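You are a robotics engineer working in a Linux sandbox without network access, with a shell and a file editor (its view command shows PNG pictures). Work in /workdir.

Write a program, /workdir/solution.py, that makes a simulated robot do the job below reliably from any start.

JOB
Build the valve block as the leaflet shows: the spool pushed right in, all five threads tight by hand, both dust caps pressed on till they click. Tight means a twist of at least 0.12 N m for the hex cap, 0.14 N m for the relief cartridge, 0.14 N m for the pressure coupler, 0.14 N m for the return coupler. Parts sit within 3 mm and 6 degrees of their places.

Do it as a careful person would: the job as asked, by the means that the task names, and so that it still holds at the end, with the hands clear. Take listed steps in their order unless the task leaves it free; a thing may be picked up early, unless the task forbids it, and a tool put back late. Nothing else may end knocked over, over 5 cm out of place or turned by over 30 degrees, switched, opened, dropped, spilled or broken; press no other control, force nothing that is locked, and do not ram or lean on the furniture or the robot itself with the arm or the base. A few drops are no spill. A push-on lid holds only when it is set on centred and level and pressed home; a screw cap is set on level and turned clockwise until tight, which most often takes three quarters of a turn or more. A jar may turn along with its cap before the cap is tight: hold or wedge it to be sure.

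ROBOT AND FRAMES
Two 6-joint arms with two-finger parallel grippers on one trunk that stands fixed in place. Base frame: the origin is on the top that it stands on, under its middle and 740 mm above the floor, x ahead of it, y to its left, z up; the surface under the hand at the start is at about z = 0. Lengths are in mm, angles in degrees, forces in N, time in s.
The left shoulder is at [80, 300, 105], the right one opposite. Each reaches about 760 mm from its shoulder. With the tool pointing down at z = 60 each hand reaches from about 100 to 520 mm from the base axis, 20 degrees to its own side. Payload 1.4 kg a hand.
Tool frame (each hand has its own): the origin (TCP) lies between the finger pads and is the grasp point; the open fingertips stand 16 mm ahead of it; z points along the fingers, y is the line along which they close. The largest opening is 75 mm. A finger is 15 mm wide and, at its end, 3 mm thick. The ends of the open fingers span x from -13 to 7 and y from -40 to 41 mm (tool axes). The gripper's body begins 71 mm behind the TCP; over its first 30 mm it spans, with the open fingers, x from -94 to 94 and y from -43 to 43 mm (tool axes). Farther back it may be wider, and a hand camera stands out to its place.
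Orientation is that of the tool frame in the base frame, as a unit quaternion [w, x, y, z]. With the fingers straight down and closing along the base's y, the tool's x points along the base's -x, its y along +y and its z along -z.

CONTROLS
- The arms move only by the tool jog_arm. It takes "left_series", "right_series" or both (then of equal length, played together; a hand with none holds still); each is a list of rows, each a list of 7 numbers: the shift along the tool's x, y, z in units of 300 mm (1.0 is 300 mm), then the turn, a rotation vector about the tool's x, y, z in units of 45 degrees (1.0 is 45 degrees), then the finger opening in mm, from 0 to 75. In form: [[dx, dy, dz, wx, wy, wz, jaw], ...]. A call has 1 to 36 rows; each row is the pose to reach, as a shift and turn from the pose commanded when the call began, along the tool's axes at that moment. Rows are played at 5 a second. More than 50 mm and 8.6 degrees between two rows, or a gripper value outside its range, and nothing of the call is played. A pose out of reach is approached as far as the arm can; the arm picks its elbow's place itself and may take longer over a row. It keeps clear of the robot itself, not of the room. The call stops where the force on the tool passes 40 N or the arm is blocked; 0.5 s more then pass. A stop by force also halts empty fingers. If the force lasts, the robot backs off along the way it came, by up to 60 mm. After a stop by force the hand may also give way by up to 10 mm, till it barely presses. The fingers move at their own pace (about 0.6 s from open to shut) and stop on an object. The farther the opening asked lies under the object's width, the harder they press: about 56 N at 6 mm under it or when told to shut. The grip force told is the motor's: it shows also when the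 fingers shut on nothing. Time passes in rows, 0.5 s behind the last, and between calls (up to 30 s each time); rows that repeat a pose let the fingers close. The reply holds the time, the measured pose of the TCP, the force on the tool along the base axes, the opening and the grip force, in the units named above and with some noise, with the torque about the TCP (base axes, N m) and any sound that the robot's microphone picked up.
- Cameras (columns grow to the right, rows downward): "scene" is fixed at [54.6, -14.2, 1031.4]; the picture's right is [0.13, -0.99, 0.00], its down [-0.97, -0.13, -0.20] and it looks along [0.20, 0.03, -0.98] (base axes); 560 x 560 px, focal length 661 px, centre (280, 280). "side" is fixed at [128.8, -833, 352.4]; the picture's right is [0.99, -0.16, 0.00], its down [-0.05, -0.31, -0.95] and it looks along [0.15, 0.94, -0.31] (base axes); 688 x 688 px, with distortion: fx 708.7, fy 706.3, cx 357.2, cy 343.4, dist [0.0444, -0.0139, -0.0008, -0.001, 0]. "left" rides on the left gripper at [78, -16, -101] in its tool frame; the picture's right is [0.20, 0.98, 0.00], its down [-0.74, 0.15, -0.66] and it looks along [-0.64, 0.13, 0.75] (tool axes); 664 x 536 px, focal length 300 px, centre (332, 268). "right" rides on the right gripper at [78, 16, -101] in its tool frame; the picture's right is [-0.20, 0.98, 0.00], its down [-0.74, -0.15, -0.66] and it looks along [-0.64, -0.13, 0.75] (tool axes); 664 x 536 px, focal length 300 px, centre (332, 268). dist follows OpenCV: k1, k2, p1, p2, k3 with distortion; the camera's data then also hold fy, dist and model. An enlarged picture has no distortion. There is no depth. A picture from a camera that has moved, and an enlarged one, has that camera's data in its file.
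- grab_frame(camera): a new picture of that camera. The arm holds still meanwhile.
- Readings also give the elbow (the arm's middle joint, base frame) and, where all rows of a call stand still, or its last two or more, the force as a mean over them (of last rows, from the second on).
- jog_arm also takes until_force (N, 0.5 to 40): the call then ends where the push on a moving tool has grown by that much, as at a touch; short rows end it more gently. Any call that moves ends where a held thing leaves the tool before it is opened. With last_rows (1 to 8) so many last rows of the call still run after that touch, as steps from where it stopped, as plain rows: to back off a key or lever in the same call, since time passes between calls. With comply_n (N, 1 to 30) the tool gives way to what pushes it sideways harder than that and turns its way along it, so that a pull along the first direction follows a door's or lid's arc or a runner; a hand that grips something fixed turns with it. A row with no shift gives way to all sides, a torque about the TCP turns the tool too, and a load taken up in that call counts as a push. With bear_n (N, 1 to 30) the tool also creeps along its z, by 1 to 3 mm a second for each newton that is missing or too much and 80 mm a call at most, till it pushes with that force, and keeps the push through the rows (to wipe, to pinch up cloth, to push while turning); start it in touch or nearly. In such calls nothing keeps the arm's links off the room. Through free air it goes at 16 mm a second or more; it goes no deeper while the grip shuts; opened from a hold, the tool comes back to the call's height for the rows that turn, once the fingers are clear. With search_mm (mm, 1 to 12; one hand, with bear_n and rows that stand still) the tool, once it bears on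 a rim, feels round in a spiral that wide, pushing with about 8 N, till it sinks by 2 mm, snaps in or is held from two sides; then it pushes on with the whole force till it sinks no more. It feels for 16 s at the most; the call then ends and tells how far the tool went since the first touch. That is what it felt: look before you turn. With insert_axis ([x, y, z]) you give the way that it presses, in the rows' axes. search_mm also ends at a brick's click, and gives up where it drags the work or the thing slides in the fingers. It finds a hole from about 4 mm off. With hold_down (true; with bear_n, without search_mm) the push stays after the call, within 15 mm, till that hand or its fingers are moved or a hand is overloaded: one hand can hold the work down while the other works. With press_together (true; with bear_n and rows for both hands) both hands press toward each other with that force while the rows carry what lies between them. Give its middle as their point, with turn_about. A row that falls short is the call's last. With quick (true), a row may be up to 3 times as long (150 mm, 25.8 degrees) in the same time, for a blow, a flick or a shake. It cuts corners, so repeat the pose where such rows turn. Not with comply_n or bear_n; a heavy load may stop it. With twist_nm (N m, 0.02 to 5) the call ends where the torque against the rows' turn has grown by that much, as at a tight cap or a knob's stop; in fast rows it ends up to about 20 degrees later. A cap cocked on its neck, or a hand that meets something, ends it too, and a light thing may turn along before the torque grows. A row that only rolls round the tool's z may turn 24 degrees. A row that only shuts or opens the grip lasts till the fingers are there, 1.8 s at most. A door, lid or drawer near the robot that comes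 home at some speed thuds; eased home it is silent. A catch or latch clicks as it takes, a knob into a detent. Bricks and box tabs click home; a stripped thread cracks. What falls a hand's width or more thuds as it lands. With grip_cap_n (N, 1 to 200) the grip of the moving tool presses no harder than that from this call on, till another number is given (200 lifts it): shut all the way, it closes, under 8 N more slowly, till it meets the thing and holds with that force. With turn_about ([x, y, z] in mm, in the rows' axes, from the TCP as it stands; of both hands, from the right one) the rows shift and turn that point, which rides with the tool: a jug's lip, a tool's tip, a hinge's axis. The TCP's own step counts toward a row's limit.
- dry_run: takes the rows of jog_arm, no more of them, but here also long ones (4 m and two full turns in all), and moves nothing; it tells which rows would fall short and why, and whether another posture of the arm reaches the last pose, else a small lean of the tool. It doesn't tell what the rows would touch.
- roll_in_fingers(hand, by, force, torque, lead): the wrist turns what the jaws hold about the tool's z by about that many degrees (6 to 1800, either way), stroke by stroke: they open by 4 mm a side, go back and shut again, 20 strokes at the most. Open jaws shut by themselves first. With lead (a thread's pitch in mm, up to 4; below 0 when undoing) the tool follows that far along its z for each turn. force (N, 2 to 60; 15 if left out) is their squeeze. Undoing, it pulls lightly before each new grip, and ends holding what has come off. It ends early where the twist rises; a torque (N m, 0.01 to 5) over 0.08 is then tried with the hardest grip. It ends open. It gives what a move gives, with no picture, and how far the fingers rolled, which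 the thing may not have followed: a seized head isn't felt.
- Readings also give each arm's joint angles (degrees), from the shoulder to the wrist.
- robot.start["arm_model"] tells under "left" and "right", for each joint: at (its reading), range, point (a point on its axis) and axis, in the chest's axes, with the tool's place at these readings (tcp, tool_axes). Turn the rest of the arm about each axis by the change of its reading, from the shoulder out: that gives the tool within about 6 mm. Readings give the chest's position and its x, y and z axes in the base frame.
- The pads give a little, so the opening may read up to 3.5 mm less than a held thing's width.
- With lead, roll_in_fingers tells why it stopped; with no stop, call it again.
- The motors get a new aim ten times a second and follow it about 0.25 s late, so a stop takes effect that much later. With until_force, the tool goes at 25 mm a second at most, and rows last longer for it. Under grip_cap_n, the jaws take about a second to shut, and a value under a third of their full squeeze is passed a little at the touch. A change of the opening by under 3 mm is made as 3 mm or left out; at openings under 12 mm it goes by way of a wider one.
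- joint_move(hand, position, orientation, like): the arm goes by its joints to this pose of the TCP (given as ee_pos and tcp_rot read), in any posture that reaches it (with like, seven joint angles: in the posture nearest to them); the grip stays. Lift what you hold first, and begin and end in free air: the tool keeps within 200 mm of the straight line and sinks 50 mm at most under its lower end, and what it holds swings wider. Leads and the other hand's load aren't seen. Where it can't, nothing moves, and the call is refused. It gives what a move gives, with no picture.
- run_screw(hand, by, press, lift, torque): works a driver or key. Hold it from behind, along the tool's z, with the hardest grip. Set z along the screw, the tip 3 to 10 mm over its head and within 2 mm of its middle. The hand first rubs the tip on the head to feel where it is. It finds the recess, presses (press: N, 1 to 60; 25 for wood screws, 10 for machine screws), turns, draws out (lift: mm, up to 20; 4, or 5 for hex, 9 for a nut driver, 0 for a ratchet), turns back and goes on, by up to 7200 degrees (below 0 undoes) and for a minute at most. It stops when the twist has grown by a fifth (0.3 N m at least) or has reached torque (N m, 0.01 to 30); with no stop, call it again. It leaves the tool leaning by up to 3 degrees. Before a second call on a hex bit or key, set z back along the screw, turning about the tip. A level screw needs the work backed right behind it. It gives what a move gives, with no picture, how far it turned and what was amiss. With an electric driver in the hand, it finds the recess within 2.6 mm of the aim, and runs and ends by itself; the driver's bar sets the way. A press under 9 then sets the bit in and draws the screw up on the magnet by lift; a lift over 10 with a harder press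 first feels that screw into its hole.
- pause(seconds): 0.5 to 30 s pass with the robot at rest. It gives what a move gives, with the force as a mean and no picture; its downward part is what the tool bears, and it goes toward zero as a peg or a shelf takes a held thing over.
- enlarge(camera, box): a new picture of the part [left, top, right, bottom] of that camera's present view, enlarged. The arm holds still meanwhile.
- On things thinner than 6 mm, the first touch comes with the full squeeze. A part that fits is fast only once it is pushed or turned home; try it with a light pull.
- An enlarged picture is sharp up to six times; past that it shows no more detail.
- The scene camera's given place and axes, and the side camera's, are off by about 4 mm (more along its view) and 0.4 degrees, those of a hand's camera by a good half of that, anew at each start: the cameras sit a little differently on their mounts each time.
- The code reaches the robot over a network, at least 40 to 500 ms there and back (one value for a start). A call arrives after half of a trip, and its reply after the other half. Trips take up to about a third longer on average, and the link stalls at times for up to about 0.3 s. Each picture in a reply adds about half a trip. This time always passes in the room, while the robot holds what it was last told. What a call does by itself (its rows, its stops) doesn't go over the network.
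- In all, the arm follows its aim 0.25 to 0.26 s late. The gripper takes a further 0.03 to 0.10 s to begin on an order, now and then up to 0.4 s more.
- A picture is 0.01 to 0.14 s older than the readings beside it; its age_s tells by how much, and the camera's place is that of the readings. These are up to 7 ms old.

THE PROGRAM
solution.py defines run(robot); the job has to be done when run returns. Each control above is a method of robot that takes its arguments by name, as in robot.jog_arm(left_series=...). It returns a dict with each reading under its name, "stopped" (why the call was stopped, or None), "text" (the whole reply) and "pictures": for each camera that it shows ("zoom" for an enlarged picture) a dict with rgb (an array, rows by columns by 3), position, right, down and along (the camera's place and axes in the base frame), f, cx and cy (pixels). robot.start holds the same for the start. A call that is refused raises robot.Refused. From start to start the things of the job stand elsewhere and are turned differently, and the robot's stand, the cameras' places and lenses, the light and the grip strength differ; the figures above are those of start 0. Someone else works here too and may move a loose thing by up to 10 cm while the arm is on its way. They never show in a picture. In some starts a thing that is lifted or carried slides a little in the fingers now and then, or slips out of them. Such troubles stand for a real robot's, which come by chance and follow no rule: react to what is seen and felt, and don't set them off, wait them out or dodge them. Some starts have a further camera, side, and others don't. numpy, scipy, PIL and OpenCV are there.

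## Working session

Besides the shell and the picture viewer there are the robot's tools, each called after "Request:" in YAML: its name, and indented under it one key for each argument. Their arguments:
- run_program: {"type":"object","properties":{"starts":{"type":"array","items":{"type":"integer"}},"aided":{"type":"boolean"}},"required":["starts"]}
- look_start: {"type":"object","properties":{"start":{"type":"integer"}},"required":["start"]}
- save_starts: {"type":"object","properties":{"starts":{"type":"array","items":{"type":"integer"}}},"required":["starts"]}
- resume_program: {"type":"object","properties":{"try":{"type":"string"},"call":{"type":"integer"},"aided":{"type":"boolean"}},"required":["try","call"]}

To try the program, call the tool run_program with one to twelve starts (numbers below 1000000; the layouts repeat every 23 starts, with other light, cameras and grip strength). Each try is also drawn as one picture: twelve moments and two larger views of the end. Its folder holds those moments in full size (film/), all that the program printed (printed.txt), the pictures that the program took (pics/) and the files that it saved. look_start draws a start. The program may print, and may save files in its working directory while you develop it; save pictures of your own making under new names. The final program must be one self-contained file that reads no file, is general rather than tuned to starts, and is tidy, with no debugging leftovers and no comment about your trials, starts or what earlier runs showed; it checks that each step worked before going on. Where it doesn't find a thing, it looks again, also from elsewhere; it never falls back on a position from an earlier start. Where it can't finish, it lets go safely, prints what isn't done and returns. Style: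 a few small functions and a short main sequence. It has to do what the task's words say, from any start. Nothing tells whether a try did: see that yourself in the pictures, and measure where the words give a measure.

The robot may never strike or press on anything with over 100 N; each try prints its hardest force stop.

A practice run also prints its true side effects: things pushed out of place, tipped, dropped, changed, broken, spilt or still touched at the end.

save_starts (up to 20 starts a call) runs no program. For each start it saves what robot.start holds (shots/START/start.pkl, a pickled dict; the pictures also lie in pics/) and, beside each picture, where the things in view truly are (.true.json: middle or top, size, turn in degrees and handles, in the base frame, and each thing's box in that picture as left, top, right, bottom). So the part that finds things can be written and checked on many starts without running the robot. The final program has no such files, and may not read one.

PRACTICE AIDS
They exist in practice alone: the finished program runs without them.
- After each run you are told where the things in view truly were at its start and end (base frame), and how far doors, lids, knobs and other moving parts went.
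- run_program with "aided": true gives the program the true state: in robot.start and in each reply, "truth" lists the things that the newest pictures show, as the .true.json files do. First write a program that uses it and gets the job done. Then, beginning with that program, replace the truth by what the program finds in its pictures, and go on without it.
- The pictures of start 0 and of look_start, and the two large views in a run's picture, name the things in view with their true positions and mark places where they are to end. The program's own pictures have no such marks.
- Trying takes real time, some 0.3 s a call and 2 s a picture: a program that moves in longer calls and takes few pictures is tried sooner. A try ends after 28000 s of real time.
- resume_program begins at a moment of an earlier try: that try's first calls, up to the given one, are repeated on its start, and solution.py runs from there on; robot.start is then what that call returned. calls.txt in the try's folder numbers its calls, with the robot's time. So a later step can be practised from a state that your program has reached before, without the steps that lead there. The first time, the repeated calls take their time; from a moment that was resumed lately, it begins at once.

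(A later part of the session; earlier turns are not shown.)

```bash
cd /workdir && cat src/g_*.py src/h_*.py src/i_*.py
```

```text
# ---------------------------------------------------------------- seeing the parts

def grain(image):
    """The direction of an image's edges as doubled angles; faint edges count nearly as much as strong ones."""
    slope = cv2.Sobel(image, cv2.CV_32F, 1, 0) + 1j * cv2.Sobel(image, cv2.CV_32F, 0, 1)
    energy = (np.abs(slope) ** 2).sum(-1)
    field = (slope ** 2).sum(-1) / (energy + 12 * np.quantile(energy, 0.3) + 1e-6)
    return np.dstack([field.real, field.imag]).astype(np.float32)


def doubled(normals):
    return np.stack([normals[..., 0] ** 2 - normals[..., 1] ** 2, 2 * normals[..., 0] * normals[..., 1]], -1)


def outline(picture, shape, place):
    """A part's edges that show in a picture: points in its frame, pixels and normals."""
    points, tangents = shape.edges((inv(place) @ picture.camera)[:3, 3])
    pixels, across = crosswise(picture, carry(place, points), tangents @ place[:3, :3].T)
    shown = picture.shows(pixels) & ~picture.hides(carry(place, points))
    return points[shown], pixels[shown], across[shown]


def fit_part(pictures, shape, guess, spread, axes=np.eye(4), search=2.0):
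    """Fits a part's pose to pictures. spread: how far its middle may be off, as a twist in these axes.

    Returns the pose, and how well its edges are met (0 to 1)."""
    middle = pose(shape.middle(guess), twist(axes)[3:])
    prior, frame, inner = np.array(spread, float) ** -2, middle, inv(middle) @ guess
    scales = [p.focal[0] / norm(middle[:3, 3] - p.camera[:3, 3]) for p in pictures]
    images = [blur(np.sqrt(p.rgb), max(0.1 * scale, 0.8)) for p, scale in zip(pictures, scales)]
    steps = np.linspace(-2, 2, 41)
    for reach in np.geomspace(search, 0.3, 7):
        slopes, misses, trust = [], [], []
        for picture, image, scale in zip(pictures, images, scales):
            points, pixels, across = outline(picture, shape, frame @ inner)
            lines = pixels[:, None] + reach * scale * steps[:, None] * across[:, None]
            change = norm(sample(image, lines + across[:, None]) - sample(image, lines - across[:, None]))
            crest = np.pad((change[:, 1:-1] >= change[:, 2:]) & (change[:, 1:-1] >= change[:, :-2]), ((0, 0), (1, 1)))
            merit = crest * change ** 2 / (change ** 2 + 0.3 ** 2) * np.exp(-steps ** 2 / 2)
            slopes.append(pull(picture, frame, carry(inner, points), across) / scale)
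            misses.append(reach * steps[merit.argmax(1)])
            trust.append(merit.max(1))
        slopes, misses, trust, step = *map(np.concatenate, (slopes, misses, trust)), np.zeros(6)
        for _ in range(5):
            weights = trust / ((reach / 3) ** 2 + (misses - slopes @ step) ** 2) / 15
            step = np.linalg.solve(slopes.T * weights @ slopes + np.diag(prior),
                                   slopes.T @ (weights * misses) - prior * twist(inv(middle) @ frame))
        frame = frame @ pose(step[:3], step[3:])
    met = []
    for picture, image in zip(pictures, images):
        _, pixels, across = outline(picture, shape, frame @ inner)
        met.append((sample(grain(image), pixels) * doubled(across)).sum(1))
    return frame @ inner, np.concatenate(met).sum() / max(sum(map(len, met)), 40)


def tints(rgb, usual):
    """How well each pixel goes with each finish; usual is the bench's brightness."""
    red, green, blue = np.moveaxis(np.log(rgb + 10), -1, 0)
    redness, blueness = red - green, blue - green
    grey = np.exp(-(redness / 0.35) ** 2 - (blueness / 0.2) ** 2)
    dark = np.clip(1 - 3 * (green - np.log(usual + 10)), 0, 1)
    return np.dstack([grey, grey * dark, -5 * blueness - 0.75, -2.5 * blueness - 1, 3 * redness - 0.6, 5 * blueness - 0.5]).clip(0, 1)


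LEAK=0
class Overhead(Picture):
    """The surroundings of a point as the same camera would see them looking straight down, cell mm a pixel.

    Its maps tell how well each pixel goes with each finish, and with edges in eight directions."""

    def __init__(self, picture, point, span, cell):
        eye, axis = picture.camera[:3, 3], np.arange(-span, span, cell / 2)
        smooth = blur(picture.rgb, max(0.3 * cell * picture.focal[0] / norm(eye - point), 0.7))
        rgb = sample(smooth, picture.project(point + axis[:, None] * X - axis[:, None, None] * Y))
        cx, cy = (span + (eye - point)[:2] * (1, -1)) / cell + 0.5
        super().__init__({"rgb": rgb[::2, ::2], "f": (eye - point)[2] / cell, "cx": cx, "cy": cy}, pose(eye, X * 180))
        directions = doubled(spin(Z, np.arange(8) * 22.5)[:, :2, 0])
        agreement = grain(np.sqrt(rgb)) @ directions.T
        maps = np.dstack([tints(rgb, np.median(picture.rgb[::8, ::8, 1])), np.maximum(agreement, LEAK * agreement)])
        self.maps, self.cell = np.moveaxis(blur(maps.astype(np.float32), 0.8)[::2, ::2], -1, 0).copy(), cell

    def match(self, shape, place, reach=0):
        """The best match of a part within so many mm of a place, and where it lies; large parts count more."""
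        n, sight = int(reach / self.cell), unit((self.camera[:3, 3] - shape.middle(place)) @ place[:3, :3])
        points, tangents, skin, finishes, around = shape.aspect(*(sight * 6).round()) if n else shape.aspect.__wrapped__(shape, *sight)
        windows = np.lib.stride_tricks.sliding_window_view(self.maps, (2 * n + 1,) * 2, (1, 2))

        def gather(points, channels):
            cols, rows = (self.project(carry(place, points)) - n).round().astype(int).clip(0, windows.shape[1] - 1).T
            return windows[channels, rows, cols]

        runs = (self.project(carry(place, points + tangents)) - self.project(carry(place, points))) * self.cell
        channels = 6 + (np.arctan2(runs[:, 0], -runs[:, 1]) / np.pi * 8).round().astype(int) % 8
        lengths = np.maximum(norm(runs), 1.1).astype(np.float32)
        edges = np.tensordot(lengths, gather(points, channels), 1) / np.sqrt(150 * lengths.sum())
        inside, outside = gather(skin, finishes).mean(0), gather(around, np.bincount(finishes).argmax()).mean(0)
        score = edges * np.sqrt(inside) * (1 - outside)
        row, col = np.unravel_index(score.argmax(), score.shape)
        self.parts = edges[row, col], inside[row, col], outside[row, col], lengths.sum()
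        return score.max(), pose(((col - n) * self.cell, (n - row) * self.cell, 0)) @ place


# ---------------------------------------------------------------- the bench: what is where, and ways round it

DOWN = spin(Y, 180)
MAST = [solid(pose((0, 0, 35)), (90, 90, 70), 45), solid(pose((0, 0, 60), Y * -18) @ pose(Z * 250), (64, 64, 500), 32)]


class Part:
    """A part as it was last seen; host is the part that it is to go on, if any."""

    def __init__(self, shape, place):
        self.shape, self.place, self.held, self.host = shape, place, False, None

    def middle(self):
        return self.shape.middle(self.place)

    def solids(self):
        radius, length = self.shape.widest, self.shape.length
        return [solid(self.place @ pose(length / 2 * Z), (2 * radius, 2 * radius, length), radius)]


class Bench:
    """What is known of the bench, and the arms' ways over it."""

    def __init__(self, robot):
        self.robot = robot
        self.arms = [Arm(robot, "left"), Arm(robot, "right")]
        self.block, self.leaflet, self.parts = None, None, []

    def obstacles(self, without=()):
        solids = list(MAST)
        if self.block is not None:
            solids += [solid(self.block @ pose((x, y, size[2] / 2)), size) for (x, y), size in FIXTURES]
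        if self.leaflet is not None:
            solids.append(solid(self.leaflet @ spin(X, -LEAN) @ pose((0, 50, 150)), (460, 130, 340)))
        return solids + [s for part in self.parts if part not in without and not part.held for s in part.solids()]

    def clearance(self, arm, q, opening, solids, load=None):
        """Least gap of the fingers (and their load), and of the rest of the arm, in each of the postures (n, 6)."""
        frames = arm.fix @ arm.frames(q)
        fingers = finger_outline(opening)
        fingers = carry(frames[:, 6], fingers if load is None else np.vstack([fingers, load]))
        links, _, radii = arm.balls
        balls = arm.ball_middles(frames)
        hand, trunk = links >= 3, links <= 1
        other = self.arms[arm is self.arms[0]]
        others = other.ball_middles(other.frames(other.q))
        body = [(np.minimum(distance(balls[:, links > 1], solids), balls[:, links > 1, 2]) - radii[links > 1]).min(1),
                (norm(balls[:, hand, None] - balls[:, None, trunk]) - radii[hand, None] - radii[trunk]).min((1, 2)) - 5,
                (norm(fingers[:, ::3, None] - balls[:, None, trunk]) - radii[trunk]).min((1, 2)) - 5,
                (norm(balls[:, links > 1, None] - others) - radii[links > 1, None] - radii).min((1, 2)) - 25]
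        return np.minimum(distance(fingers, solids), fingers[..., 2]).min(1), np.min(body, 0)

    def roomy(self, arm, q, margin=15):
        """Which of the postures (..., 6) keep that far from everything."""
        flat = q.reshape(-1, 6)
        free = arm.leeway(flat) > 0
        if free.any():
            gaps = self.clearance(arm, flat[free], arm.opening, self.obstacles(), arm.load)
            free[free] = np.min(gaps, 0) > np.broadcast_to(margin, q.shape[:-1]).ravel()[free]
        return free.reshape(q.shape[:-1])

    def route(self, arm, goal):
        """Corners of a way through free air to a posture, direct or by a detour."""
        ends = np.array([arm.joints, goal])
        gaps = np.min(self.clearance(arm, ends, arm.opening, self.obstacles(), arm.load), 0)
        share = np.linspace(0, 1, 21)[1:-1]
        margins = [np.minimum(gap - 1 + 60 * share, 18) for gap in gaps]
        if self.roomy(arm, ends[0] + share[:, None] * (goal - ends[0]), np.minimum(margins[0], margins[1][::-1])).all():
            return ends
        for spread in (12, 25, 50):
            vias = ends[0] + RANDOM.uniform(0, 1, (400, 1)) * (goal - ends[0]) + RANDOM.normal(0, spread, (400, 6))
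            vias = vias[self.roomy(arm, vias, 25)]
            lengths = (norm((vias[:, None] - ends) * [3, 3, 3, 1.5, 1.5, 1])).sum(1)
            for via in vias[np.argsort(lengths)[:80]]:
                if self.roomy(arm, ends[:, None] + share[:, None] * (via - ends[:, None]), margins).all():
                    return np.array([ends[0], via, goal])
        raise Setback(f"the {arm.name} arm finds no free way")

    def travel(self, arm, goal, opening=None):
        """Takes the arm through free air to a posture."""
        path = []
        for a, b in itertools.pairwise(self.route(arm, goal)):
            tools = arm.read_pose(np.linspace(a, b, 21))
            steps = twist(inv(tools[:-1]) @ tools[1:])
            rows = int(20 * max(norm(steps[:, :3]).max() / 36, norm(steps[:, 3:]).max() / 7)) + 1
            path += list(np.linspace(a, b, rows + 1)[1:])
        arm.follow(path, opening)

    def viewpoints(self, arm, point, near, far, count=1500):
        """Free postures whose camera sees a point from that far, past the fingers; and the lines of sight."""
        azimuth, tilt, roll = RANDOM.uniform((0, 0, 0), (360, 50, 360), (count, 3)).T
        tools = spin(Z, azimuth) @ spin(Y, tilt) @ spin(Z, roll) @ DOWN
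        sights = (tools @ arm.seat())[:, :3, :3] @ unit(np.array([0, -0.42, 1]))
        tools[:, :3, 3] = point - sights * RANDOM.uniform(near, far, (count, 1)) - tools[:, :3, :3] @ arm.seat()[:3, 3]
        q = arm.solve(tools)
        keep = (arm.leeway(q) > 4) & (sights[:, 2] < -0.45)
        keep[keep] = self.roomy(arm, q[keep], 20 if arm.sightings else 45)
        return q[keep], sights[keep]

    def sight_block(self, arm):
        """Looks at the block and improves the arm's model by it."""
        picture = arm.look(self.block[:3, 3] + BLOCK * Z, 190)
        seen = self.block
        if len(arm.sightings) < 4:
            seen = spot_block(picture, seen, 140, range(-8, 9, 4))[1]
            seen = fit_block(picture, seen, (8, 4))[0]
        seen, info, met = fit_block(picture, seen, (2, 2))
        if met > 0.6:
            arm.learn(self.block, seen, info)
        return met > 0.6

    def register(self, arm, point):
        """Corrects what is left of the arm's error near a point on the block, as it stands now."""
        picture = arm.look(point, 130)
        if arm.load is not None:
            picture.screens.append(ConvexHull(carry(arm.tool(), arm.load)).equations)
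        seen, _, met = fit_block(picture, self.block, (2, 0.7))
        self.last = picture, seen
        if met > 0.3:
            arm.fix = pose(point - carry(seen @ inv(self.block), point[None])[0]) @ arm.fix
        return met

    def calibrate(self, arm, views=8):
        """Looks at the block from postures that differ as much as they can."""
        tried = [arm.q]
        for _ in range(views + 4):
            q, _ = self.viewpoints(arm, self.block[:3, 3] + BLOCK * Z, 170, 330)
            if len(arm.sightings) >= views or not len(q):
                break
            novelty = norm((q[:, None] - np.array(tried)) * [1.5, 1.5, 1.5, 1.3, 1.3, 0.7]).min(1)
            tried.append(q[np.argmax(np.minimum(novelty, 90) - 0.3 * np.abs(q - arm.q).max(1))])
            self.travel(arm, tried[-1])
            self.sight_block(arm)

    def park(self, arm):
        """Folds an arm up out of the other's way."""
        self.travel(arm, np.array([-arm.side * 25, -15, 85, 75, 0, 0]))


# ---------------------------------------------------------------- choosing grasps

PITCHES = np.array([0, *(side * p for p in (15, 30, 40, 45, 50, 55, 60, 70, 80, 90) for side in (1, -1))])
LIFT = pose(35 * Z)
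PLAY = 12  # the fingers come at a part this much wider than it is


def grasps(shape):
    """The tool's pose on a part for each pitch: 0 is along its axis; above 0 the camera is toward its top."""
    turned = spin(Y, PITCHES) @ DOWN
    corners = carry(turned, np.array([[6.5, 0, TIP], [-6, 0, TIP]]))
    reach = np.where(np.abs(PITCHES) < 20, 6.2, min(shape.widest - 2.5, 7))
    beyond = np.where(PITCHES < 0, corners[..., 0].max(1) - reach, corners[..., 0].min(1) + reach)
    return pose(np.c_[-beyond, 0 * beyond, shape.waist - corners[..., 2].min(1)]) @ turned


def rolls(shape, place):
    """Turns about a part's axis at which it can be taken: on its flats, or else starting from level."""
    level = np.degrees(np.arctan2(place[2, 1], place[2, 0]))
    return spin(Z, np.arange(0, 360, 60) if shape.flats else level + np.arange(0, 360, 15))


def strain(bench, arm, tools, opening, without, away=LIFT):
    """How awkward these poses of the tool, and the way up from them, are; infinite where they can't be had."""
    flat = tools.reshape(-1, 4, 4)
    q = arm.solve(np.array([flat, away @ flat]))
    leeway = arm.leeway(q).min(0)
    cost, able = np.full(len(flat), np.inf), leeway > 3
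    if able.any():
        gaps = bench.clearance(arm, q[:, able].reshape(-1, 6), opening, bench.obstacles(without))
        fingers, body = np.reshape(gaps, (2, 2, -1)).min(1)
        tight = 6 * np.maximum(5 - fingers, 0) + 1.5 * np.maximum(20 - body, 0) + np.maximum(15 - leeway[able], 0)
        cost[able] = np.where((fingers > 0.8) & (body > 5), tight, np.inf)
    return cost.reshape(tools.shape[:-2])


def pick_costs(bench, arm, part, place):
    """For each pitch, the best tool pose to take a part at that place, and its cost."""
    tools = place @ rolls(part.shape, place) @ grasps(part.shape)[:, None]
    cost = strain(bench, arm, tools, part.shape.girth + PLAY, [part]) + 60 * np.abs(tools[..., 2, 1])
    return tools[np.arange(len(tools)), cost.argmin(1)], cost.min(1)


def put_costs(bench, arm, part, goal, away):
    """For each pitch, the best tool pose to set a part at a goal, turned as it may be, and its cost."""
    tools = goal @ spin(Z, np.arange(0, 360, 10)) @ grasps(part.shape)[:, None]
    cost = strain(bench, arm, tools, part.shape.girth + 8, [part, part.host], away) + 60 * np.abs(tools[..., 2, 1])
    cost += 0.03 * np.nan_to_num(np.abs(arm.solve(tools)[..., 5]))
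    return tools[np.arange(len(tools)), cost.argmin(1)], cost.min(1) + 0.4 * np.abs(PITCHES) + 15 * (PITCHES < -20)
```

```bash
cd /workdir && cat dev.py exp.py exp2.py tmp/rec.py
```

```text
import sys,pickle,time
from core import *
np.set_printoptions(precision=2,suppress=True,linewidth=220)
T0=time.time()
def log(*a):
    with open('log.txt','a') as f: print('%6.1f'%(time.time()-T0),*a,file=f)
def truth(r,name): return [t for t in r['truth'] if t['name']==name]
def setup(robot):
    b=Bench(robot);t=truth(robot.start,'valve block')[0]
    b.block=pose(np.array(t['centre'])*(X+Y),Z*t['yaw'])
    t=truth(robot.start,'leaflet')[0];b.leaflet=pose(np.array(t['centre'])*(X+Y),Z*t['yaw'])@pose(-96.5*Y)
    return b
def shape_of(t):
    n=t['name']
    if n=='dust cap': return RED_CAP if t['size'][2]<20 else BLUE_CAP
    return {'poppet':POPPET,'poppet spring':SPRING,'hex cap':HEX_CAP,'relief cartridge':CARTRIDGE,'pressure coupler':PRESSURE,'return coupler':RETURN,'control spool':SPOOL}.get(n)
def truth_poses(t):
    s=shape_of(t)
    return [pose(t['centre'])@spin(Z,t['yaw'])@spin(X,k*t['tilt'])@pose(-s.length/2*Z) for k in ((1,-1) if t['tilt']>3 else (1,))]
def draw(p,shape=None,place=None,text='',path=None):
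    im=(255*(p.rgb/255)**.75).astype(np.uint8)[:,:,::-1].copy()
    if shape is not None:
        for u in outline(p,shape,place)[1]: cv2.circle(im,tuple((u*16).round().astype(int)),20,(255,0,255),-1,cv2.LINE_AA,4)
    cv2.putText(im,text,(5,im.shape[0]-10),0,.8,(0,255,255),2)
    if path: cv2.imwrite(path,im)
    return im
def sheet(ims,path,cols=4,w=480):
    ims=[cv2.resize(i,(w,int(w*536/664)),interpolation=cv2.INTER_AREA) for i in ims];ims+=[ims[0]*0]*(-len(ims)%cols)
    cv2.imwrite(path,np.vstack([np.hstack(ims[i:i+cols]) for i in range(0,len(ims),cols)]))
class Fake:
    def __init__(s,n):
        s.start=pickle.load(open(f'/workdir/shots/{n}/start.pkl','rb'))
        import json,glob
        tr={}
        for f in sorted(glob.glob(f'/workdir/shots/{n}/pics/*.true.json')):
            for t in [v for v in json.load(open(f)).values() if isinstance(v,list)][0]: tr[(t['name'],tuple(t['centre']))]=t
        s.start['truth']=list(tr.values())
    def joint_move(s,**k): return s.start
def add_parts(b,things):
    for t in things:
        if shape_of(t): p=Part(shape_of(t),truth_poses(t)[0]);p.truth=t;b.parts.append(p)
def port(b,n): return b.block@pose((*PORTS[n][:2],60))
def load_survey(run):
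    import glob
    things,block,leaflet=pickle.load(open(f'/workdir/runs/{run}/things.pkl','rb'));pics=[]
    for f in sorted(glob.glob(f'/workdir/runs/{run}/s???.pkl')):
        p,tag,extra=pickle.load(open(f,'rb'));p.rgb=cv2.imdecode(p.rgb,1).astype(np.float32);pics.append((p,tag,extra))
    return things,block,leaflet,pics
from dev import *
import dev
N=[0]
def snap(p,shape,place,text,store=True):
    N[0]+=1;draw(p,shape,place,text,'d%03d.jpg'%N[0])
    if store:
        import copy;q=copy.copy(p);q.rgb=p.rgb.astype(np.uint8);pickle.dump((q,shape.name if shape else None,place,text),open('d%03d.pkl'%N[0],'wb'))
def tr(b,a,shape):
    r=b.robot.grab_frame(camera=a.name)
    return [(tuple(carry(inv(b.block),np.array([t['centre']]))[0].round(1).tolist()),t['tilt'],t['yaw']) for t in r['truth'] if shape_of(t) is shape]
def use(b,a):
    o=b.arms[a is b.arms[0]]
    if np.abs(o.q-[-o.side*25,-15,85,75,0,0]).max()>5: b.park(o)
def view(b,a,point,near_q,near=150,far=210):
    q,s=b.viewpoints(a,point,near,far)
    b.travel(a,q[(np.abs(q-near_q).max(1)+40*s[:,2]).argmin()])
def examine(b,part):
    for a in sorted(b.arms,key=lambda a:norm(a.foot[:3,3]-part.middle())):
        use(b,a);view(b,a,part.middle(),a.q);break
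    p=a.look(part.middle(),part.shape.length*1.3+15)
    res=[fit_part([p],part.shape,g,(3,3,1,2,2,8)) for g in truth_poses(part.truth)]
    part.place,met=max(res,key=lambda r:r[1]);snap(p,part.shape,part.place,'exam %.2f'%met);return p
def in_hand(b,a,part):
    s=part.shape;g=a.tool()@a.hold;p=a.look(s.middle(g),s.length*1.2+15)
    f,met=fit_part([p],s,g,(2,1,2,1,4,1.5),a.tool());h=inv(a.tool())@f
    log('  in hand',round(met,2),s.middle(h)-s.middle(a.hold),twist(h@inv(a.hold))[3:],'w',a.width);a.hold=h;snap(p,s,f,'hand %.2f'%met)
def fetch(b,part,goal,away):
    first=examine(b,part);s=part.shape;opts=[]
    for a in b.arms:
        o=b.arms[a is b.arms[0]];keep=o.q;o.q=np.array([-o.side*25,-15,85,75,0,0.])
        t1,c1=pick_costs(b,a,part,part.place);t2,c2=put_costs(b,a,part,goal,away);o.q=keep;k=(c1+c2).argmin();opts.append(((c1+c2)[k],a,k,t1[k],t2[k]))
    cost,a,k,take,put=min(opts,key=lambda o:o[0]);log(s.name,a.name,PITCHES[k],cost)
    if not np.isfinite(cost): raise Setback('no grasp')
    use(b,a);a.fix=np.eye(4);b.travel(a,a.solve(LIFT@take),s.girth+PLAY)
    p=a.look(part.middle(),s.length*1.3+15);old=part.place
    part.place,met=fit_part([p],s,old,(2,2,.7,1,1,3));snap(p,s,part.place,'pre %.2f'%met);log('  pre',round(met,2),part.middle()-s.middle(old))
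    take=align(old,part.place)@inv(old)@take
    a.glide(take,8);a.settle(take,1.0);a.hold=inv(a.tool())@part.place;a.grip(0,30);log('  grip',a.width,a.reply[a.name+'_finger_force'])
    part.held=True;a.glide(LIFT@a.tool(),10);in_hand(b,a,part);a.load=carry(a.hold,s.hull[::4]);a.opening_real=a.width
    return a,put
def insert(b,a,part,mouth,put,goal,depth):
    s=part.shape;out=mouth[:3,2]
    hover=pose(mouth[:3,3]+out*8-goal[:3,3])@put
    b.travel(a,a.solve(hover));met=b.register(a,mouth[:3,3]);log('  reg',round(met,2),a.fix[:3,3]);in_hand(b,a,part)
    at=align(a.tool()@a.hold,mouth)@inv(a.hold)
    where=lambda:twist(inv(mouth)@align(mouth,a.tool()@a.hold))
    for attempt in range(4):
        a.glide(pose(out*2.5)@at,4);a.settle(pose(out*2.5)@at,.7,a.hold[:3,3],1-.7*np.abs(out));log('  above',where())
        for d in np.arange(0,depth+.1,3 if depth<20 else 10):
            a.glide(pose(-out*d)@at,1.5 if depth<20 else 3);log('  down',d,where(),a.reply[a.name+'_force'],sound(a))
            if -where()[2]<d-7: break
        if where()[2]<-1.5: break
    part.place=a.tool()@a.hold;return at
def sound(a):
    return [l for l in a.reply['text'].split('\n') if any(w in l.lower() for w in('sound','click','crack','thud','heard'))]
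def release(b,a,part,away=pose(25*Z)):
    a.follow([a.joints]);a.grip(part.shape.girth+8);part.held=False;a.load=None;log('  released',sound(a))
    try: a.glide(away@a.tool(),8)
    except Setback as e: log(e);a.glide(pose(12*Z)@a.tool(),8)
    log('  truth',tr(b,a,part.shape));snap(a.look(part.middle(),80),part.shape,part.place,'left')
def stroke_plan(b,part,place,seg=np.arange(0,720,10)):
    best=None
    for a in b.arms:
        o=b.arms[a is b.arms[0]];keep=o.q;o.q=np.array([-o.side*25,-15,85,75,0,0.])
        for k in range(5):
            tools=place@spin(Z,-seg)@grasps(part.shape)[k];c=strain(b,a,tools,part.shape.girth+10,[part],pose(6*Z));q=a.solve(tools)
            for i in range(36):
                n=0
                while n<18 and np.isfinite(c[i+n:i+n+2]).all() and np.abs(q[i+n+1]-q[i+n]).max()<25: n+=1
                if n:
                    v=n*10-2*abs(PITCHES[k])-c[i:i+n+1].mean()
                    if best is None or v>best[0]: best=(v,a,k,seg[i],n*10)
        o.q=keep
    return best[1:]
def screw(b,part,mouth,force,maxturn=3000):
    s=part.shape;a,k,a0,span=stroke_plan(b,part,align(part.place,mouth)@pose((inv(mouth)@part.place)[2,3]*Z));log('  strokes',a.name,PITCHES[k],a0,span)
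    use(b,a);G=grasps(s)[k];frame=align(part.place,mouth);z=(inv(mouth)@part.place)[2,3]
    if s.flats: a0=np.ceil(a0/60)*60;span=span//60*60-60 if span<180 else 120
    T=lambda ang,z:frame@pose(z*Z)@spin(Z,-ang)@G
    b.travel(a,a.solve(T(a0,z+20)) if a.leeway(a.solve(T(a0,z+20)))>0 else a.solve(T(a0,z+12)),s.girth+12);b.register(a,mouth[:3,3])
    def see():
        g=frame@pose(z*Z);p=a.look(s.middle(g),s.length*1.2+15);res=[fit_part([p],s,g@spin(Z,r),(.7,.7,3,3,3,15)) for r in (0,20,40)];f,met=max(res,key=lambda r:r[1]);snap(p,s,f,'port %.2f'%met)
        log('  seen',round(met,2),twist(inv(mouth)@align(mouth,f)),'truth',tr(b,a,s));return f
    see();turned=0;done=False
    while turned<maxturn and not done:
        a.glide(T(a0,z),8);a.settle(T(a0,z),1);a.grip(0,force);z0=(inv(mouth)@a.tool()@inv(G))[2,3]
        for ang in np.arange(0,span,30):
            a.follow(a.solve(np.array([T(a0+ang+d,z-2-1.5*(ang+d)/360) for d in (7.5,15,22.5,30)])));turned+=30
            lag=a.aim-a.q;tq=a.reply[a.name+'_ft_torque'];log('   t',turned,twist(inv(T(a0+ang+30,0))@a.tool()),'lag',lag[3:],tq[2],a.width,sound(a))
            if abs(lag[5])>2.5: done=True;break
        z+=(inv(mouth)@a.tool()@inv(G))[2,3]-z0 if 0 else 0
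        a.follow([a.joints]);a.grip(s.widest*2+8)
        a.follow(a.solve(np.array([T(a0+d,z+2) for d in np.linspace(ang+30,0,int(span/7.5))])))
        z=(inv(mouth)@see())[2,3]
    part.place=frame@pose(z*Z);a.glide(T(a0,z+12),8)
def screw2(b,part,mouth,seat,forces=(15,30,200)):
    s=part.shape;a,k,a0,span=stroke_plan(b,part,align(part.place,mouth)@pose((inv(mouth)@part.place)[2,3]*Z));log('  strokes',a.name,PITCHES[k],a0,span)
    use(b,a);G=grasps(s)[k];frame=align(part.place,mouth);z=(inv(mouth)@part.place)[2,3]
    if s.flats: a0=np.ceil(a0/60)*60;span=120
    T=lambda ang,z:frame@pose(z*Z)@spin(Z,-ang)@G
    b.travel(a,a.solve(T(a0,z+20)) if a.leeway(a.solve(T(a0,z+20)))>0 else a.solve(T(a0,z+12)),s.girth+12);b.register(a,mouth[:3,3])
    a.glide(T(a0,z),8);a.settle(T(a0,z),1);forces=list(forces)
    for n in range(22):
        a.grip(0,forces[0]);hit=False;ang=0
        while ang<span:
            step=span if z>-seat+1.2 else 15
            a.follow(a.solve(np.array([T(a0+ang+d,z-2-1.5*(ang+d)/360) for d in np.linspace(0,step,int(step/7.4)+1)[1:]])));ang+=step
            lag=a.aim-a.q;tq=a.reply[a.name+'_ft_torque'];snd=sound(a)
            if tq[2]>.13 or step>15 or snd: log('   t',n,ang,forces[0],'lag',lag[3:],tq[2],a.width,snd)
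            hit=hit+(tq[2]>.16)
            if hit>=5: break
        a.follow([a.joints]);a.grip(s.widest*2+8);z=max(z-1.5*ang/360,-seat)
        a.follow(a.solve(np.array([T(a0+d,z) for d in np.linspace(ang,0,int(ang/7.4)+2)])))
        if step==15:
            g=frame@pose(z*Z);p=a.look(s.middle(g),s.length*1.2+15);res=[fit_part([p],s,g@spin(Z,r),(.3,.3,2,1,1,15)) for r in (0,20,40)];f,met=max(res,key=lambda r:r[1]);snap(p,s,f,'port %.2f'%met)
            log('  z',round(z,1),'seen',round(met,2),twist(inv(mouth)@align(mouth,f))[:3],'truth',tr(b,a,s))
            if s.flats: frame=align(f,mouth);frame=frame@spin(Z,60*round(twist(inv(frame)@align(T(0,0)@inv(G),mouth))[5]/60))
        if hit:
            forces.pop(0)
            if not forces: break
    part.place=frame@pose(z*Z);a.glide(T(a0,z+12),8)
def press(b,a,at,out,ds):
    for d in ds:
        a.glide(pose(-out*d)@at,1.5);log('  press',d,twist(inv(at)@a.tool()),a.reply[a.name+'_force'],sound(a))
def snap_block(b):
    p,seen=b.last;im=draw(p);pts=carry(seen,block_edges((inv(seen)@p.camera)[:3,3])[0])
    for u in p.project(pts[~p.hides(pts)]): cv2.circle(im,tuple((u*16).round().astype(int)),20,(255,0,255),-1,cv2.LINE_AA,4)
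    N[0]+=1;cv2.imwrite('d%03d.jpg'%N[0],im)
def insert2(b,a,part,mouth,put,goal,depth,hardest,wide=2.0):
    s=part.shape;out=mouth[:3,2]
    hover=pose(mouth[:3,3]+out*8-goal[:3,3])@put
    b.travel(a,a.solve(hover));met=b.register(a,mouth[:3,3]);snap_block(b);log('  reg',round(met,2),a.fix[:3,3]);in_hand(b,a,part)
    at=align(a.tool()@a.hold,mouth)@inv(a.hold)
    where=lambda:twist(inv(mouth)@align(mouth,a.tool()@a.hold)@pose(inv(align(mouth,a.tool()@a.hold))[:3,:3]@np.zeros(3)))
    a.glide(pose(out*2.5)@at,4);a.settle(pose(out*2.5)@at,.7,a.hold[:3,3],1-.7*np.abs(out));log('  above',where())
    force,stride,amp=0,4,0
    for n in range(40):
        before=-where()[2]
        if before>depth or force>hardest: break
        t=np.linspace(0,1,17 if amp else 7)[1:,None];ring=np.sin(np.pi*t)**.5*amp*(np.cos(4*np.pi*t)*mouth[:3,0]+np.sin(4*np.pi*t)*mouth[:3,1])
        a.follow(a.solve(pose(ring-out*(before+np.minimum(t*(4 if amp else 1),1)*stride))@at),push=-out*force)
        gain=-where()[2]-before;log('  feed F',force,'stride',round(stride,1),'amp',amp,where()[:5],a.reply[a.name+'_force'],sound(a))
        stride=float(np.clip(1.5*gain,1.5,10))
        if gain<1: force+=1 if force<4 else 2;amp=min(amp+1.5,5) if -where()[2]<wide else 1.5
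        else: amp=0
    part.place=a.tool()@a.hold;snap(a.look(part.middle(),s.length*1.2+15),s,part.place,'in');return at
def screw3(b,part,mouth,seat,twists):
    s=part.shape;a,k,a0,span=stroke_plan(b,part,align(part.place,mouth)@pose((inv(mouth)@part.place)[2,3]*Z));log('  strokes',a.name,PITCHES[k],a0,span)
    use(b,a);G=grasps(s)[k];frame=align(part.place,mouth);z=(inv(mouth)@part.place)[2,3]
    if s.flats: a0=np.ceil(a0/60)*60;span=120
    T=lambda ang,z:frame@pose(z*Z)@spin(Z,-ang)@G
    b.travel(a,a.solve(T(a0,z+20)) if a.leeway(a.solve(T(a0,z+20)))>0 else a.solve(T(a0,z+12)),s.girth+12);b.register(a,mouth[:3,3])
    a.glide(T(a0,z),8);a.settle(T(a0,z),1)
    ang=lambda:-twist(inv(frame)@align(a.tool()@inv(G),mouth)@spin(Z,a0+90))[5]+90
    for n in range(22):
        a.grip(0,20);stop=None
        try: a.follow(a.solve(np.array([T(a0+d,z-1.5-1.5*d/360) for d in np.linspace(0,span,int(span/7.4)+1)[1:]])),twist_nm=.06)
        except Setback as e: stop=str(e)
        d=ang();log('   t',n,round(d,1),round(z,1),(a.aim-a.q)[5].round(2),a.reply[a.name+'_ft_torque'][2],a.width,sound(a),stop);z=max(z-1.5*d/360,-seat)
        if z<-seat+.5 and (stop or n>15 or hit): break
        hit=z<=-seat
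        a.follow([a.joints]);a.grip(s.widest*2+8);a.follow(a.solve(np.array([T(a0+x,z) for x in np.linspace(d,0,int(abs(d)/7.4)+2)])))
    for tw in twists:
        d=ang()
        if d>span-25:
            back=60*int(d/60);a.grip(s.widest*2+8);a.follow(a.solve(np.array([T(a0+x,z) for x in np.linspace(d,d-back,int(back/7.4)+2)])));d-=back
        a.grip(0,200);stop=None;d=ang();r0=a.reply[a.name+'_ft_torque'][2]
        try: a.follow(a.solve(np.array([T(a0+d+x,z) for x in np.arange(1,31)])),twist_nm=tw)
        except Setback as e: stop=str(e)
        log('   twist',tw,round(d,1),round(ang(),1),(a.aim-a.q)[5].round(2),r0,a.reply[a.name+'_ft_torque'][2],a.width,a.reply[a.name+'_finger_force'],sound(a),stop,tr(b,a,s)[0]);a.follow([a.joints])
    a.grip(s.widest*2+8);part.place=frame@pose(z*Z);a.glide(pose(12*Z)@a.tool(),8)
from exp import *
import copy
def store(p,tag,extra=None):
    N[0]+=1;q=copy.copy(p);q.rgb=cv2.imencode('.png',p.rgb.astype(np.uint8))[1];pickle.dump((q,tag,extra),open('s%03d.pkl'%N[0],'wb'))
def sight(b,eyes,points,without=()):
    feet=[solid(a.foot,(100,100,320),50) for a in b.arms]
    rays=points[...,None,:]+np.geomspace(12,300,16)[:,None]*unit(eyes-points)[...,None,:]
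    return distance(rays,b.obstacles(without)+feet).min(-1)
def view2(b,a,point,near,far):
    q,s=b.viewpoints(a,point,near,far,2500)
    if not len(q): return False
    c=np.abs(q-a.q).max(1)*.5+150*s[:,2]+60*(sight(b,point-s*200,point,b.parts)<3)
    b.travel(a,q[c.argmin()]);return True
def collect(robot):
    b=setup(robot);things={}
    def note(r):
        for t in r['truth']: things[t['name'],tuple(np.round(t['centre'],-1))]=t
    note(robot.start)
    for a in b.arms: b.park(a)
    for a in b.arms: b.calibrate(a);b.park(a)
    cells=carry(b.block,np.array(list(itertools.product(range(-440,421,30),range(-250,261,30),[8.]))))
    cells=cells[distance(cells,b.obstacles()[:3]+b.obstacles()[-1:])>0]
    for a in b.arms:
        todo=cells[(cells[:,1]*a.side<=0)]
        while len(todo):
            dens=(norm(todo[:,None]-todo)<100).sum(1);k=(dens-0.01*norm(todo-a.tool()[:3,3])).argmax();point=todo[k]
            if dens[k]<4: break
            keep=norm(todo-point)>50
            try:
                if view2(b,a,point,280,380):
                    p=a.look(point,280);r=robot.grab_frame(camera=a.name);note(r);eye=p.camera[:3,3]
                    seen=lambda c:p.shows(p.project(c),45)&~p.hides(c)&(unit(eye-c)[:,2]>.6)&(sight(b,eye,c)>0)
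                    store(p,'tile',point);store(Picture(r['pictures'][a.name],p.camera,p.screens),'wide');keep&=~seen(todo);cells=cells[~seen(cells)]
                    log(a.name,point,unit(eye-point)[2].round(2),seen(todo).sum(),len(todo))
            except Setback as e: log(e)
            todo=todo[keep]
        b.park(a)
    pickle.dump((list(things.values()),b.block,b.leaflet),open('things.pkl','wb'))
def collect2(robot):
    b=setup(robot);things=list(robot.start['truth'])
    for a in b.arms: b.park(a)
    for a in b.arms: b.calibrate(a);b.park(a)
    odd=[dict(name='none',centre=carry(b.block,np.array([c]))[0]) for c in ((-195,-20,18),(-305,25,16),(-27,-28,60),(92,60,8),(200,50,18))]
    for a in b.arms:
        for i,t in enumerate(things+odd):
            c=np.array(t['centre'],float)
            if c[1]*a.side>0 or not (shape_of(t) or t['name']=='none'): continue
            for near,far,off in ((170,240,0),(280,380,90))[:1+(t['name']!='none')]:
                try:
                    aim=c+off*carry(spin(Z,RANDOM.uniform(0,360)),X[None])[0]
                    if view2(b,a,aim,near,far): store(a.look(c,120 if shape_of(t) is SPOOL else 90),i,c);log(t['name'],unit(a.tool()[:3,3]-c)[2])
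                    else: log(t['name'],'no view')
                except Setback as e: log(e)
        b.park(a)
    pickle.dump((things+odd,b.block,b.leaflet),open('things.pkl','wb'))
import sys,glob; sys.path.insert(0,'/workdir')
from dev import *
KINDS=[POPPET,SPRING,HEX_CAP,CARTRIDGE,SPOOL,PRESSURE,RETURN,RED_CAP,BLUE_CAP]
def search(picture, shapes, point, reach, floor=0, cell=1., step=10):
    plan=Overhead(picture,point*(X+Y)+(floor+10)*Z,reach+60,cell);out=[]
    m=(len(plan.maps[0])//2-int((reach+25)/cell))
    for s in shapes:
        if plan.maps[int(s.finish.max()),m:-m,m:-m].max()<.4: continue
        for tilt in s.rests:
            for yaw in range(0,360 if tilt%180 else 60 if s.flats else 1,step):
                sc,place=plan.match(s,pose(point*(X+Y)+floor*Z)@s.resting(tilt,yaw),reach);out.append((sc,plan.parts,0,s,tilt,place))
    return sorted(out,key=lambda o:-o[0])
```

```bash
cd /workdir && cat tmp/w8.py; echo ------; cat tmp/w11.py; echo -----; cat tmp/w10.py; echo ----; cat tmp/v6.py; echo; cat tmp/L; ls runs; cat solution.py; ls start0/pics
```

```text
from rec import *
rows=[];import core;core.LEAK=float(sys.argv[2])
for run in sorted(glob.glob('runs/014_*'))[int(sys.argv[1])::2]:
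    things,block,leaflet,pics=load_survey(run[5:])
    for k,(p,i,c) in enumerate(pics):
        t=things[i];s=shape_of(t);floor=11 if s is SPOOL else (8.5 if c[2]>17 else 0) if s else c[2]
        r=search(p,KINDS,c+RANDOM.uniform(-5,5,3),12 if s else 25,floor);chosen=[]
        for h in r:
            if h[0]<.4*r[0][0] or any(o[3] is h[3] and o[4]==h[4] and o[5][:3,2]@h[5][:3,2]>.7 for o in chosen) or sum(o[3] is h[3] for o in chosen)>=(6 if h[3] is s else 2): continue
            chosen.append(h)
        fine=Overhead(p,c,75,.5)
        for n,h in enumerate(chosen):
            f,met=fit_part([p],h[3],h[5],(2,2,1,4,4,6),search=1.5)
            ax=(max(abs(g[:3,2]@f[:3,2]) for g in truth_poses(t)) if t['tilt']>80 else np.cos(np.arccos(f[2,2])-np.radians(t['tilt']))) if s else 0
            sc=fine.match(h[3],f)[0];e,col,ring,L=fine.parts
            rows.append(dict(run=run[-2:],k=k,rank=n,true=s.name if s else None,shape=h[3].name,tilt=h[4],ttilt=t.get('tilt'),place=f,coarse=h[0],met=met,d=norm(h[3].middle(f)-c),ang=np.degrees(np.arccos(min(ax,1))),sc=sc,g=sc,gp=e/(L/150)**.5,col=col,ringC=ring,L=L))
pickle.dump(rows,open('tmp/rows%s.pkl'%sys.argv[1],'wb'))
------
from w9 import *
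import itertools
res=[]
for a,c,e,f in itertools.product((0,.3,.5,1),(0,.25,.5,.75),(.25,.5,1),(0,1,2,3)):
    sc=lambda r:(max(r['gp'],1e-3)*r['L']**c*max(r['col'],1e-3)**e*(1-r['ringC']+1e-3)**f)**(1-a)*r['coarse']**a*(.9 if r['tilt'] in(180,30) else 1)
    m=[]
    for k,g in G.items():
        ok=[sc(r) for r in g if r['ok']];bad=[sc(r) for r in g if not r['ok'] and not(r['shape']==r['true'] and r['d']>12)]
        if ok and bad: m.append((np.log(max(ok)/max(bad)),k,g[0]['true']))
    m.sort();res.append((sum(np.exp(-x[0]*8) for x in m),(a,c,e,f),m[:6]))
res.sort(key=lambda r:r[0])
for r in res[:5]+[r for r in res if r[1][1:]==(.5,.5,1)]: print(round(r[0],1),r[1],[(round(float(x[0]),2),*x[1],x[2][:3]) for x in r[2][:5]])
print('no good:',[(k,g[0]['true'],g[0]['ttilt']) for k,g in G.items() if g[0]['true'] and not any(r['ok'] for r in g)])
print('rank',collections.Counter(min(r['rank'] for r in g if r['ok']) for g in G.values() if any(r['ok'] for r in g)))
print('low ok',sorted((round(float(max([0]+[r['sc'] for r in g if r['ok']])),2),g[0]['true'][:3]) for g in G.values() if g[0]['true'])[:14])
print('none',sorted(((round(float(r['sc']),2),r['shape'][:3]) for g in G.values() if not g[0]['true'] for r in [max(g,key=lambda r:r['sc'])]),reverse=True)[:8])
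-----
from rec import *
from w9 import *
SH={s.name:s for s in KINDS}
sc=lambda r:r['sc']*(.9 if r['tilt'] in(180,30) else 1)
show=[]
for k,g in G.items():
    g.sort(key=lambda r:-sc(r));ok=[r for r in g if r['ok']];bad=[r for r in g if not r['ok'] and r['d']<12]
    if bad and ok and sc(bad[0])>.85*sc(ok[0]): show+=[(k,ok[0]),(k,bad[0])]
print('low ok',sorted((round(max(sc(r) for r in g if r['ok']),2).item(),g[0]['true'][:3]) for g in G.values() if g[0]['true'])[:14])
print('none',sorted(((round(sc(g[0]),2).item(),g[0]['shape'][:3]) for g in G.values() if not g[0]['true']),reverse=True)[:8])
ims=[]
for k,r in show[:18]:
    p=load_survey('014_start'+k[0])[3][k[1]][0];s=SH[r['shape']];u=p.project(carry(r['place'],s.edges((inv(r['place'])@p.camera)[:3,3])[0]));c=(u.min(0)+u.max(0))/2;z=150/(np.ptp(u,axis=0).max()*.75)
    im=cv2.warpAffine(draw(p),np.array([[z,0,150-z*c[0]],[0,z,150-z*c[1]]]),(300,300),flags=cv2.INTER_CUBIC)
    for v in (u-c)*z+150: cv2.circle(im,tuple((v*16).round().astype(int)),18,(255,0,255),-1,cv2.LINE_AA,4)
    cv2.putText(im,'%s %d %s%d %.2f %s'%(*k,s.name[:3],r['tilt'],sc(r),'ok'*int(r['ok'])),(5,290),0,.6,(0,255,255),2);ims.append(im)
ims+=[ims[0]*0]*(-len(ims)%6)
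cv2.imwrite('tmp/o.png',np.vstack([np.hstack(ims[i:i+6]) for i in range(0,len(ims),6)]))
----
import sys; sys.path.insert(0,'/workdir')
from dev import *
for n in range(23):
    b=setup(Fake(n));add_parts(b,b.robot.start['truth']);t0=time.time();line=[]
    for a in b.arms: a.q=a.joints=np.array([-a.side * 25, -15, 85, 75, 0, 0.])
    for p in b.parts:
        s=p.shape
        goal={POPPET:port(b,'CV1')@pose(-5*Z),SPRING:port(b,'CV1')@pose(-3*Z),HEX_CAP:port(b,'CV2')@pose(-5*Z),CARTRIDGE:port(b,'RV')@pose(-14*Z),PRESSURE:port(b,'P')@pose(-4*Z),RETURN:port(b,'T')@pose(-4*Z),SPOOL:b.block@BORE@pose(-70*Z),RED_CAP:port(b,'P')@pose(19*Z),BLUE_CAP:port(b,'T')@pose(34*Z)}[s]
        res=[]
        puts=[put_costs(b,a,p,goal)[1] for a in b.arms]
        for place in truth_poses(p.truth):
            c=np.array([pick_costs(b,a,p,place)[1]+put for a,put in zip(b.arms,puts)]);i,k=np.unravel_index(c.argmin(),c.shape)
            res.append('LR'[i]+'%d:%d'%(PITCHES[k],c[i,k]) if np.isfinite(c[i,k]) else '--')
        line.append(s.name[:4]+' '+'/'.join(res))
    print(n,round(time.time()-t0,1),' | '.join(line))

#!/bin/bash
sed 's/  */ /g; s/\[ /[/g; s/ \]/]/g; s/ \[\]//; s/^ //' /workdir/runs/$1/log.txt | cut -c1-${2:-150}
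003_start7
004_start0
005_start0
005_start1
005_start13
005_start3
006_start0
007_start0
008_start0
008_start20
009_start0
009_start20
010_start1
010_start16
011_start1
011_start13
011_start22
012_start11
012_start13
012_start16
013_start10
013_start16
013_start20
013_start21
013_start23
013_start3
013_start4
013_start6
014_start49
014_start50
014_start56
014_start64
014_start66
014_start67
import sys; sys.path.insert(0,'/workdir')
from exp2 import *
def run(robot): collect2(robot)
000_left.json
000_left.png
000_right.json
000_right.png
000_scene.json
000_scene.png
000_side.json
000_side.png
```

View /workdir/start0/pics/000_scene.png

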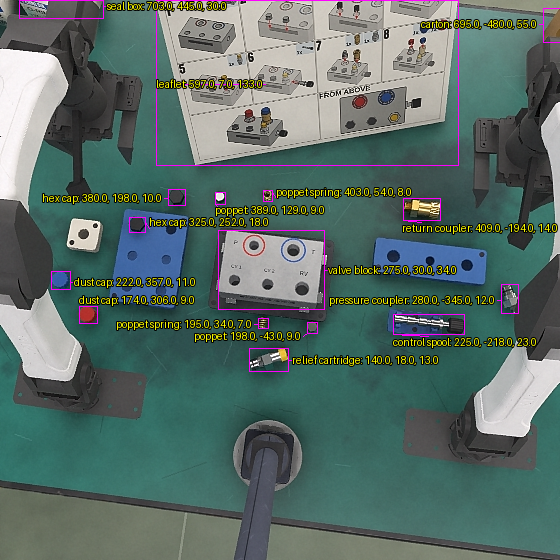

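View /workdir/start0/pics/000_side.png

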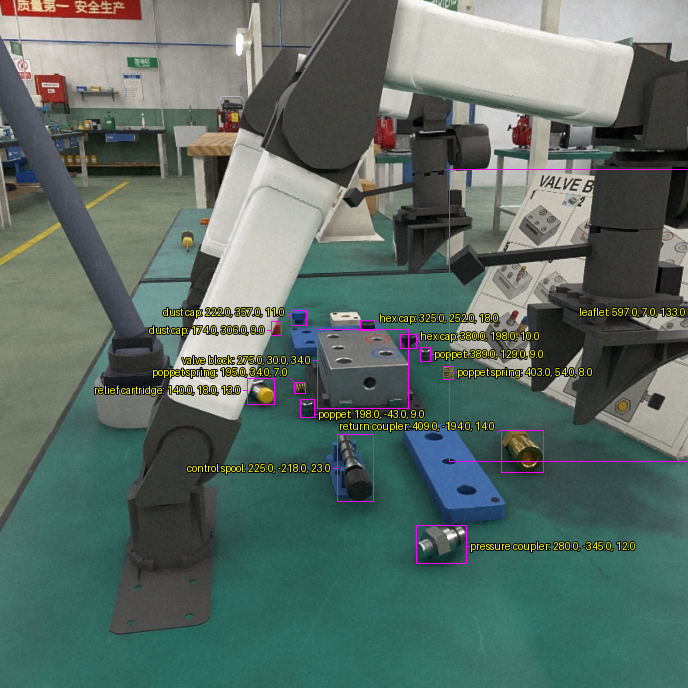

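```bash
cd /workdir && ls runs/012_start16 | head -8; tmp/L 012_start16 130 | grep -v "^[0-9.]* t " | head -90; cat tmp/w9.py
```

```text
calls.txt
d001.jpg
d001.pkl
d002.jpg
d002.pkl
d003.jpg
d003.pkl
d004.jpg
92.2 spool right 70 35.568774406768796
97.2 pre 0.13 [0.75 -0.02 -0.02]
102.1 grip 22.9 26.3
105.4 in hand 0.66 [-1.15 -0.86 0.46] [0.09 -0.21 0.51] w 22.9
108.4 reg 0.15 [0. 0. 0.]
109.5 in hand 0.67 [-0.08 -0.01 0.1] [-0.01 -0.02 -0.02] w 22.9
118.8 above [-1.06 -0.45 1.68 -0.27 0.25 0.]
121.2 feed F 0 stride 4 amp 0 [4.35 -1.94 0.59 -0. -0.85] [0.7, -1.0, -1.4]
123.2 feed F 0 stride 1.6 amp 0 [4.46 -2.01 0.49 -0.27 -0.63] [-1.5, -3.8, -1.6]
127.7 feed F 1 stride 1.5 amp 1.5 [2.38 -0.79 -2.01 -0.24 0.18] [-1.5, -1.1, -0.9]
130.4 feed F 1 stride 3.7 amp 0 [1.48 0.78 -6.56 0.2 -0.06] [-0.9, -2.6, -2.0]
132.4 feed F 1 stride 6.8 amp 0 [1.35 0.45 -14.76 -0.23 0.05] [-1.7, -5.0, -3.3]
134.6 feed F 1 stride 10.0 amp 0 [1.13 0.6 -25.62 0.1 0.27] [-1.3, -1.9, -1.7]
136.9 feed F 1 stride 10.0 amp 0 [0.95 0.4 -36.37 0.05 0.33] [-0.2, -3.2, -2.9]
139.9 feed F 1 stride 10.0 amp 0 [0.85 0.78 -46.59 0.12 0.11] [-0.4, -3.5, -1.4]
142.3 feed F 1 stride 10.0 amp 0 [0.88 0.57 -57.02 0.1 -0.05] [-1.3, -3.1, -1.7]
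144.6 feed F 1 stride 10.0 amp 0 [0.84 0.49 -66.54 0.21 -0.11] [-0.2, -3.6, -1.0]
147.0 feed F 1 stride 10.0 amp 0 [1.66 0.62 -71.38 0.41 -0.73] [-0.9, -6.4, 0.0]
151.1 released
153.5 truth [((58.0, -0.0, 38.0), 90, 180.0)]
161.2 hex cap left 0 0.95638855053475
164.7 pre 0.71 [1.15 -0.3 -0.1]
169.6 grip 21.2 26.3
172.2 in hand 0.74 [-0.43 -1. -0.13] [-0.24 0.04 -0.18] w 21.2
180.4 reg 0.83 [0.03 0.86 0.09]
181.4 in hand 0.76 [0.12 -0.04 -0.09] [0.1 0.25 0.06] w 21.2
182.8 above [-0.05 -0.55 1.59 0.05 0.08 0.]
185.2 feed F 0 stride 4 amp 0 [-0.32 -0.47 -1. -0.07 0.07] [-0.9, -1.6, 3.4]
187.3 feed F 0 stride 3.9 amp 0 [-0.31 -0.42 -1.12 -0.08 0.08] [-0.1, -1.5, 7.2]
192.6 feed F 1 stride 1.5 amp 1.5 [-0.23 -0.34 -1.05 0.11 0.] [-2.6, 1.5, 3.3]
198.2 feed F 2 stride 1.5 amp 3.0 [-0.32 -0.17 -1.42 -0.1 0.09] [-3.3, 0.8, 1.8]
203.7 feed F 3 stride 1.5 amp 1.5 [-0.18 -0.3 -1.77 -0.07 -0.01] [-2.4, 0.8, 4.3]
207.4 released
209.6 truth [((-52.0, -28.0, 68.0), 0, -130.0), ((-299.0, 92.0, 10.0), 0, 98.0)]
210.7 strokes left 15 190 180
514.8 twist 0.1 0.3 0.4 -0.0 0.03 -0.01 21.1 54.3 the left arm was stopped: None ((-52.0, -28.0, 62.0), 0, -130.0)
521.6 twist 0.15 0.4 0.5 0.0 0.06 0.04 21.1 54.0 the left arm was stopped: None ((-52.0, -28.0, 62.0), 0, -130.0)
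527.1 twist 0.2 0.5 0.6 0.01 0.0 0.0 21.1 53.8 the left arm was stopped: None ((-52.0, -28.0, 62.0), 0, -130.0)
532.9 twist 0.25 0.6 0.7 0.0 0.01 0.04 21.1 54.1 the left arm was stopped: None ((-52.0, -28.0, 62.0), 0, -130.0)
539.2 twist 0.3 0.7 0.6 -0.0 0.07 0.04 21.1 54.2 the left arm was stopped: None ((-52.0, -28.0, 62.0), 0, -130.0)
546.3 twist 0.4 0.6 0.7 0.0 0.04 0.05 21.1 54.3 the left arm was stopped: None ((-52.0, -28.0, 62.0), 0, -130.0)
557.3 twist 0.6 0.7 1.9 0.09 0.05 0.11 21.2 54.1 the left arm was stopped: None ((-52.0, -28.0, 62.0), 0, -130.0)
570.4 twist 0.9 1.9 27.6 4.09 0.2 0.73 23.9 54.4 None ((-52.0, -28.0, 62.0), 0, -131.0)
583.7 twist 1.3 27.5 57.1 0.66 0.18 0.1 21.3 53.9 None ((-52.0, -28.0, 62.0), 0, -130.0)
597.3 twist 2 57.2 81.8 4.9 0.01 0.9 23.7 53.9 None ((-52.0, -28.0, 62.0), 0, -131.0)
609.4 twist 3 81.5 110.3 1.55 0.28 0.18 22.4 54.3 None ((-52.0, -28.0, 62.0), 0, -130.0)
import pickle,numpy as np,collections
rows=pickle.load(open('/workdir/tmp/rows0.pkl','rb'))+pickle.load(open('/workdir/tmp/rows1.pkl','rb'))
G=collections.defaultdict(list)
for r in rows: G[r['run'],r['k']].append(r)
for g in G.values():
    good=[r for r in g if r['shape']==r['true'] and r['d']<5 and r['ang']<12]
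    best=max(good,key=lambda r:r['g']) if good else None
    for r in g: r['ok']=any(r is x for x in good) and (r['shape']=='spring' or r['place'][:3,2]@best['place'][:3,2]>0)
if __name__=='__main__':
    print(len(G),len(rows),'no good:',[(k,g[0]['true'],g[0]['ttilt']) for k,g in G.items() if g[0]['true'] and not any(r['ok'] for r in g)])
    K='g gs gi gp ds di col ringE ringC inE L area'.split()
    for n in sorted({r['shape'] for r in rows}):
        for name,sel,q in (('ok',lambda r:r['ok'],(.03,.5)),('other',lambda r:r['true']!=n,(.5,.97)),('pose',lambda r:r['true']==n and not r['ok'],(.5,.97))):
            R=[r for r in rows if r['shape']==n and sel(r)]
            if R: print(n[:6].ljust(6),name.ljust(5),'%3d'%len(R),' '.join(k+' %d/%d'%tuple(np.quantile([r[k] for r in R],q)*(100 if k not in('L','area') else 1)) for k in K))
```

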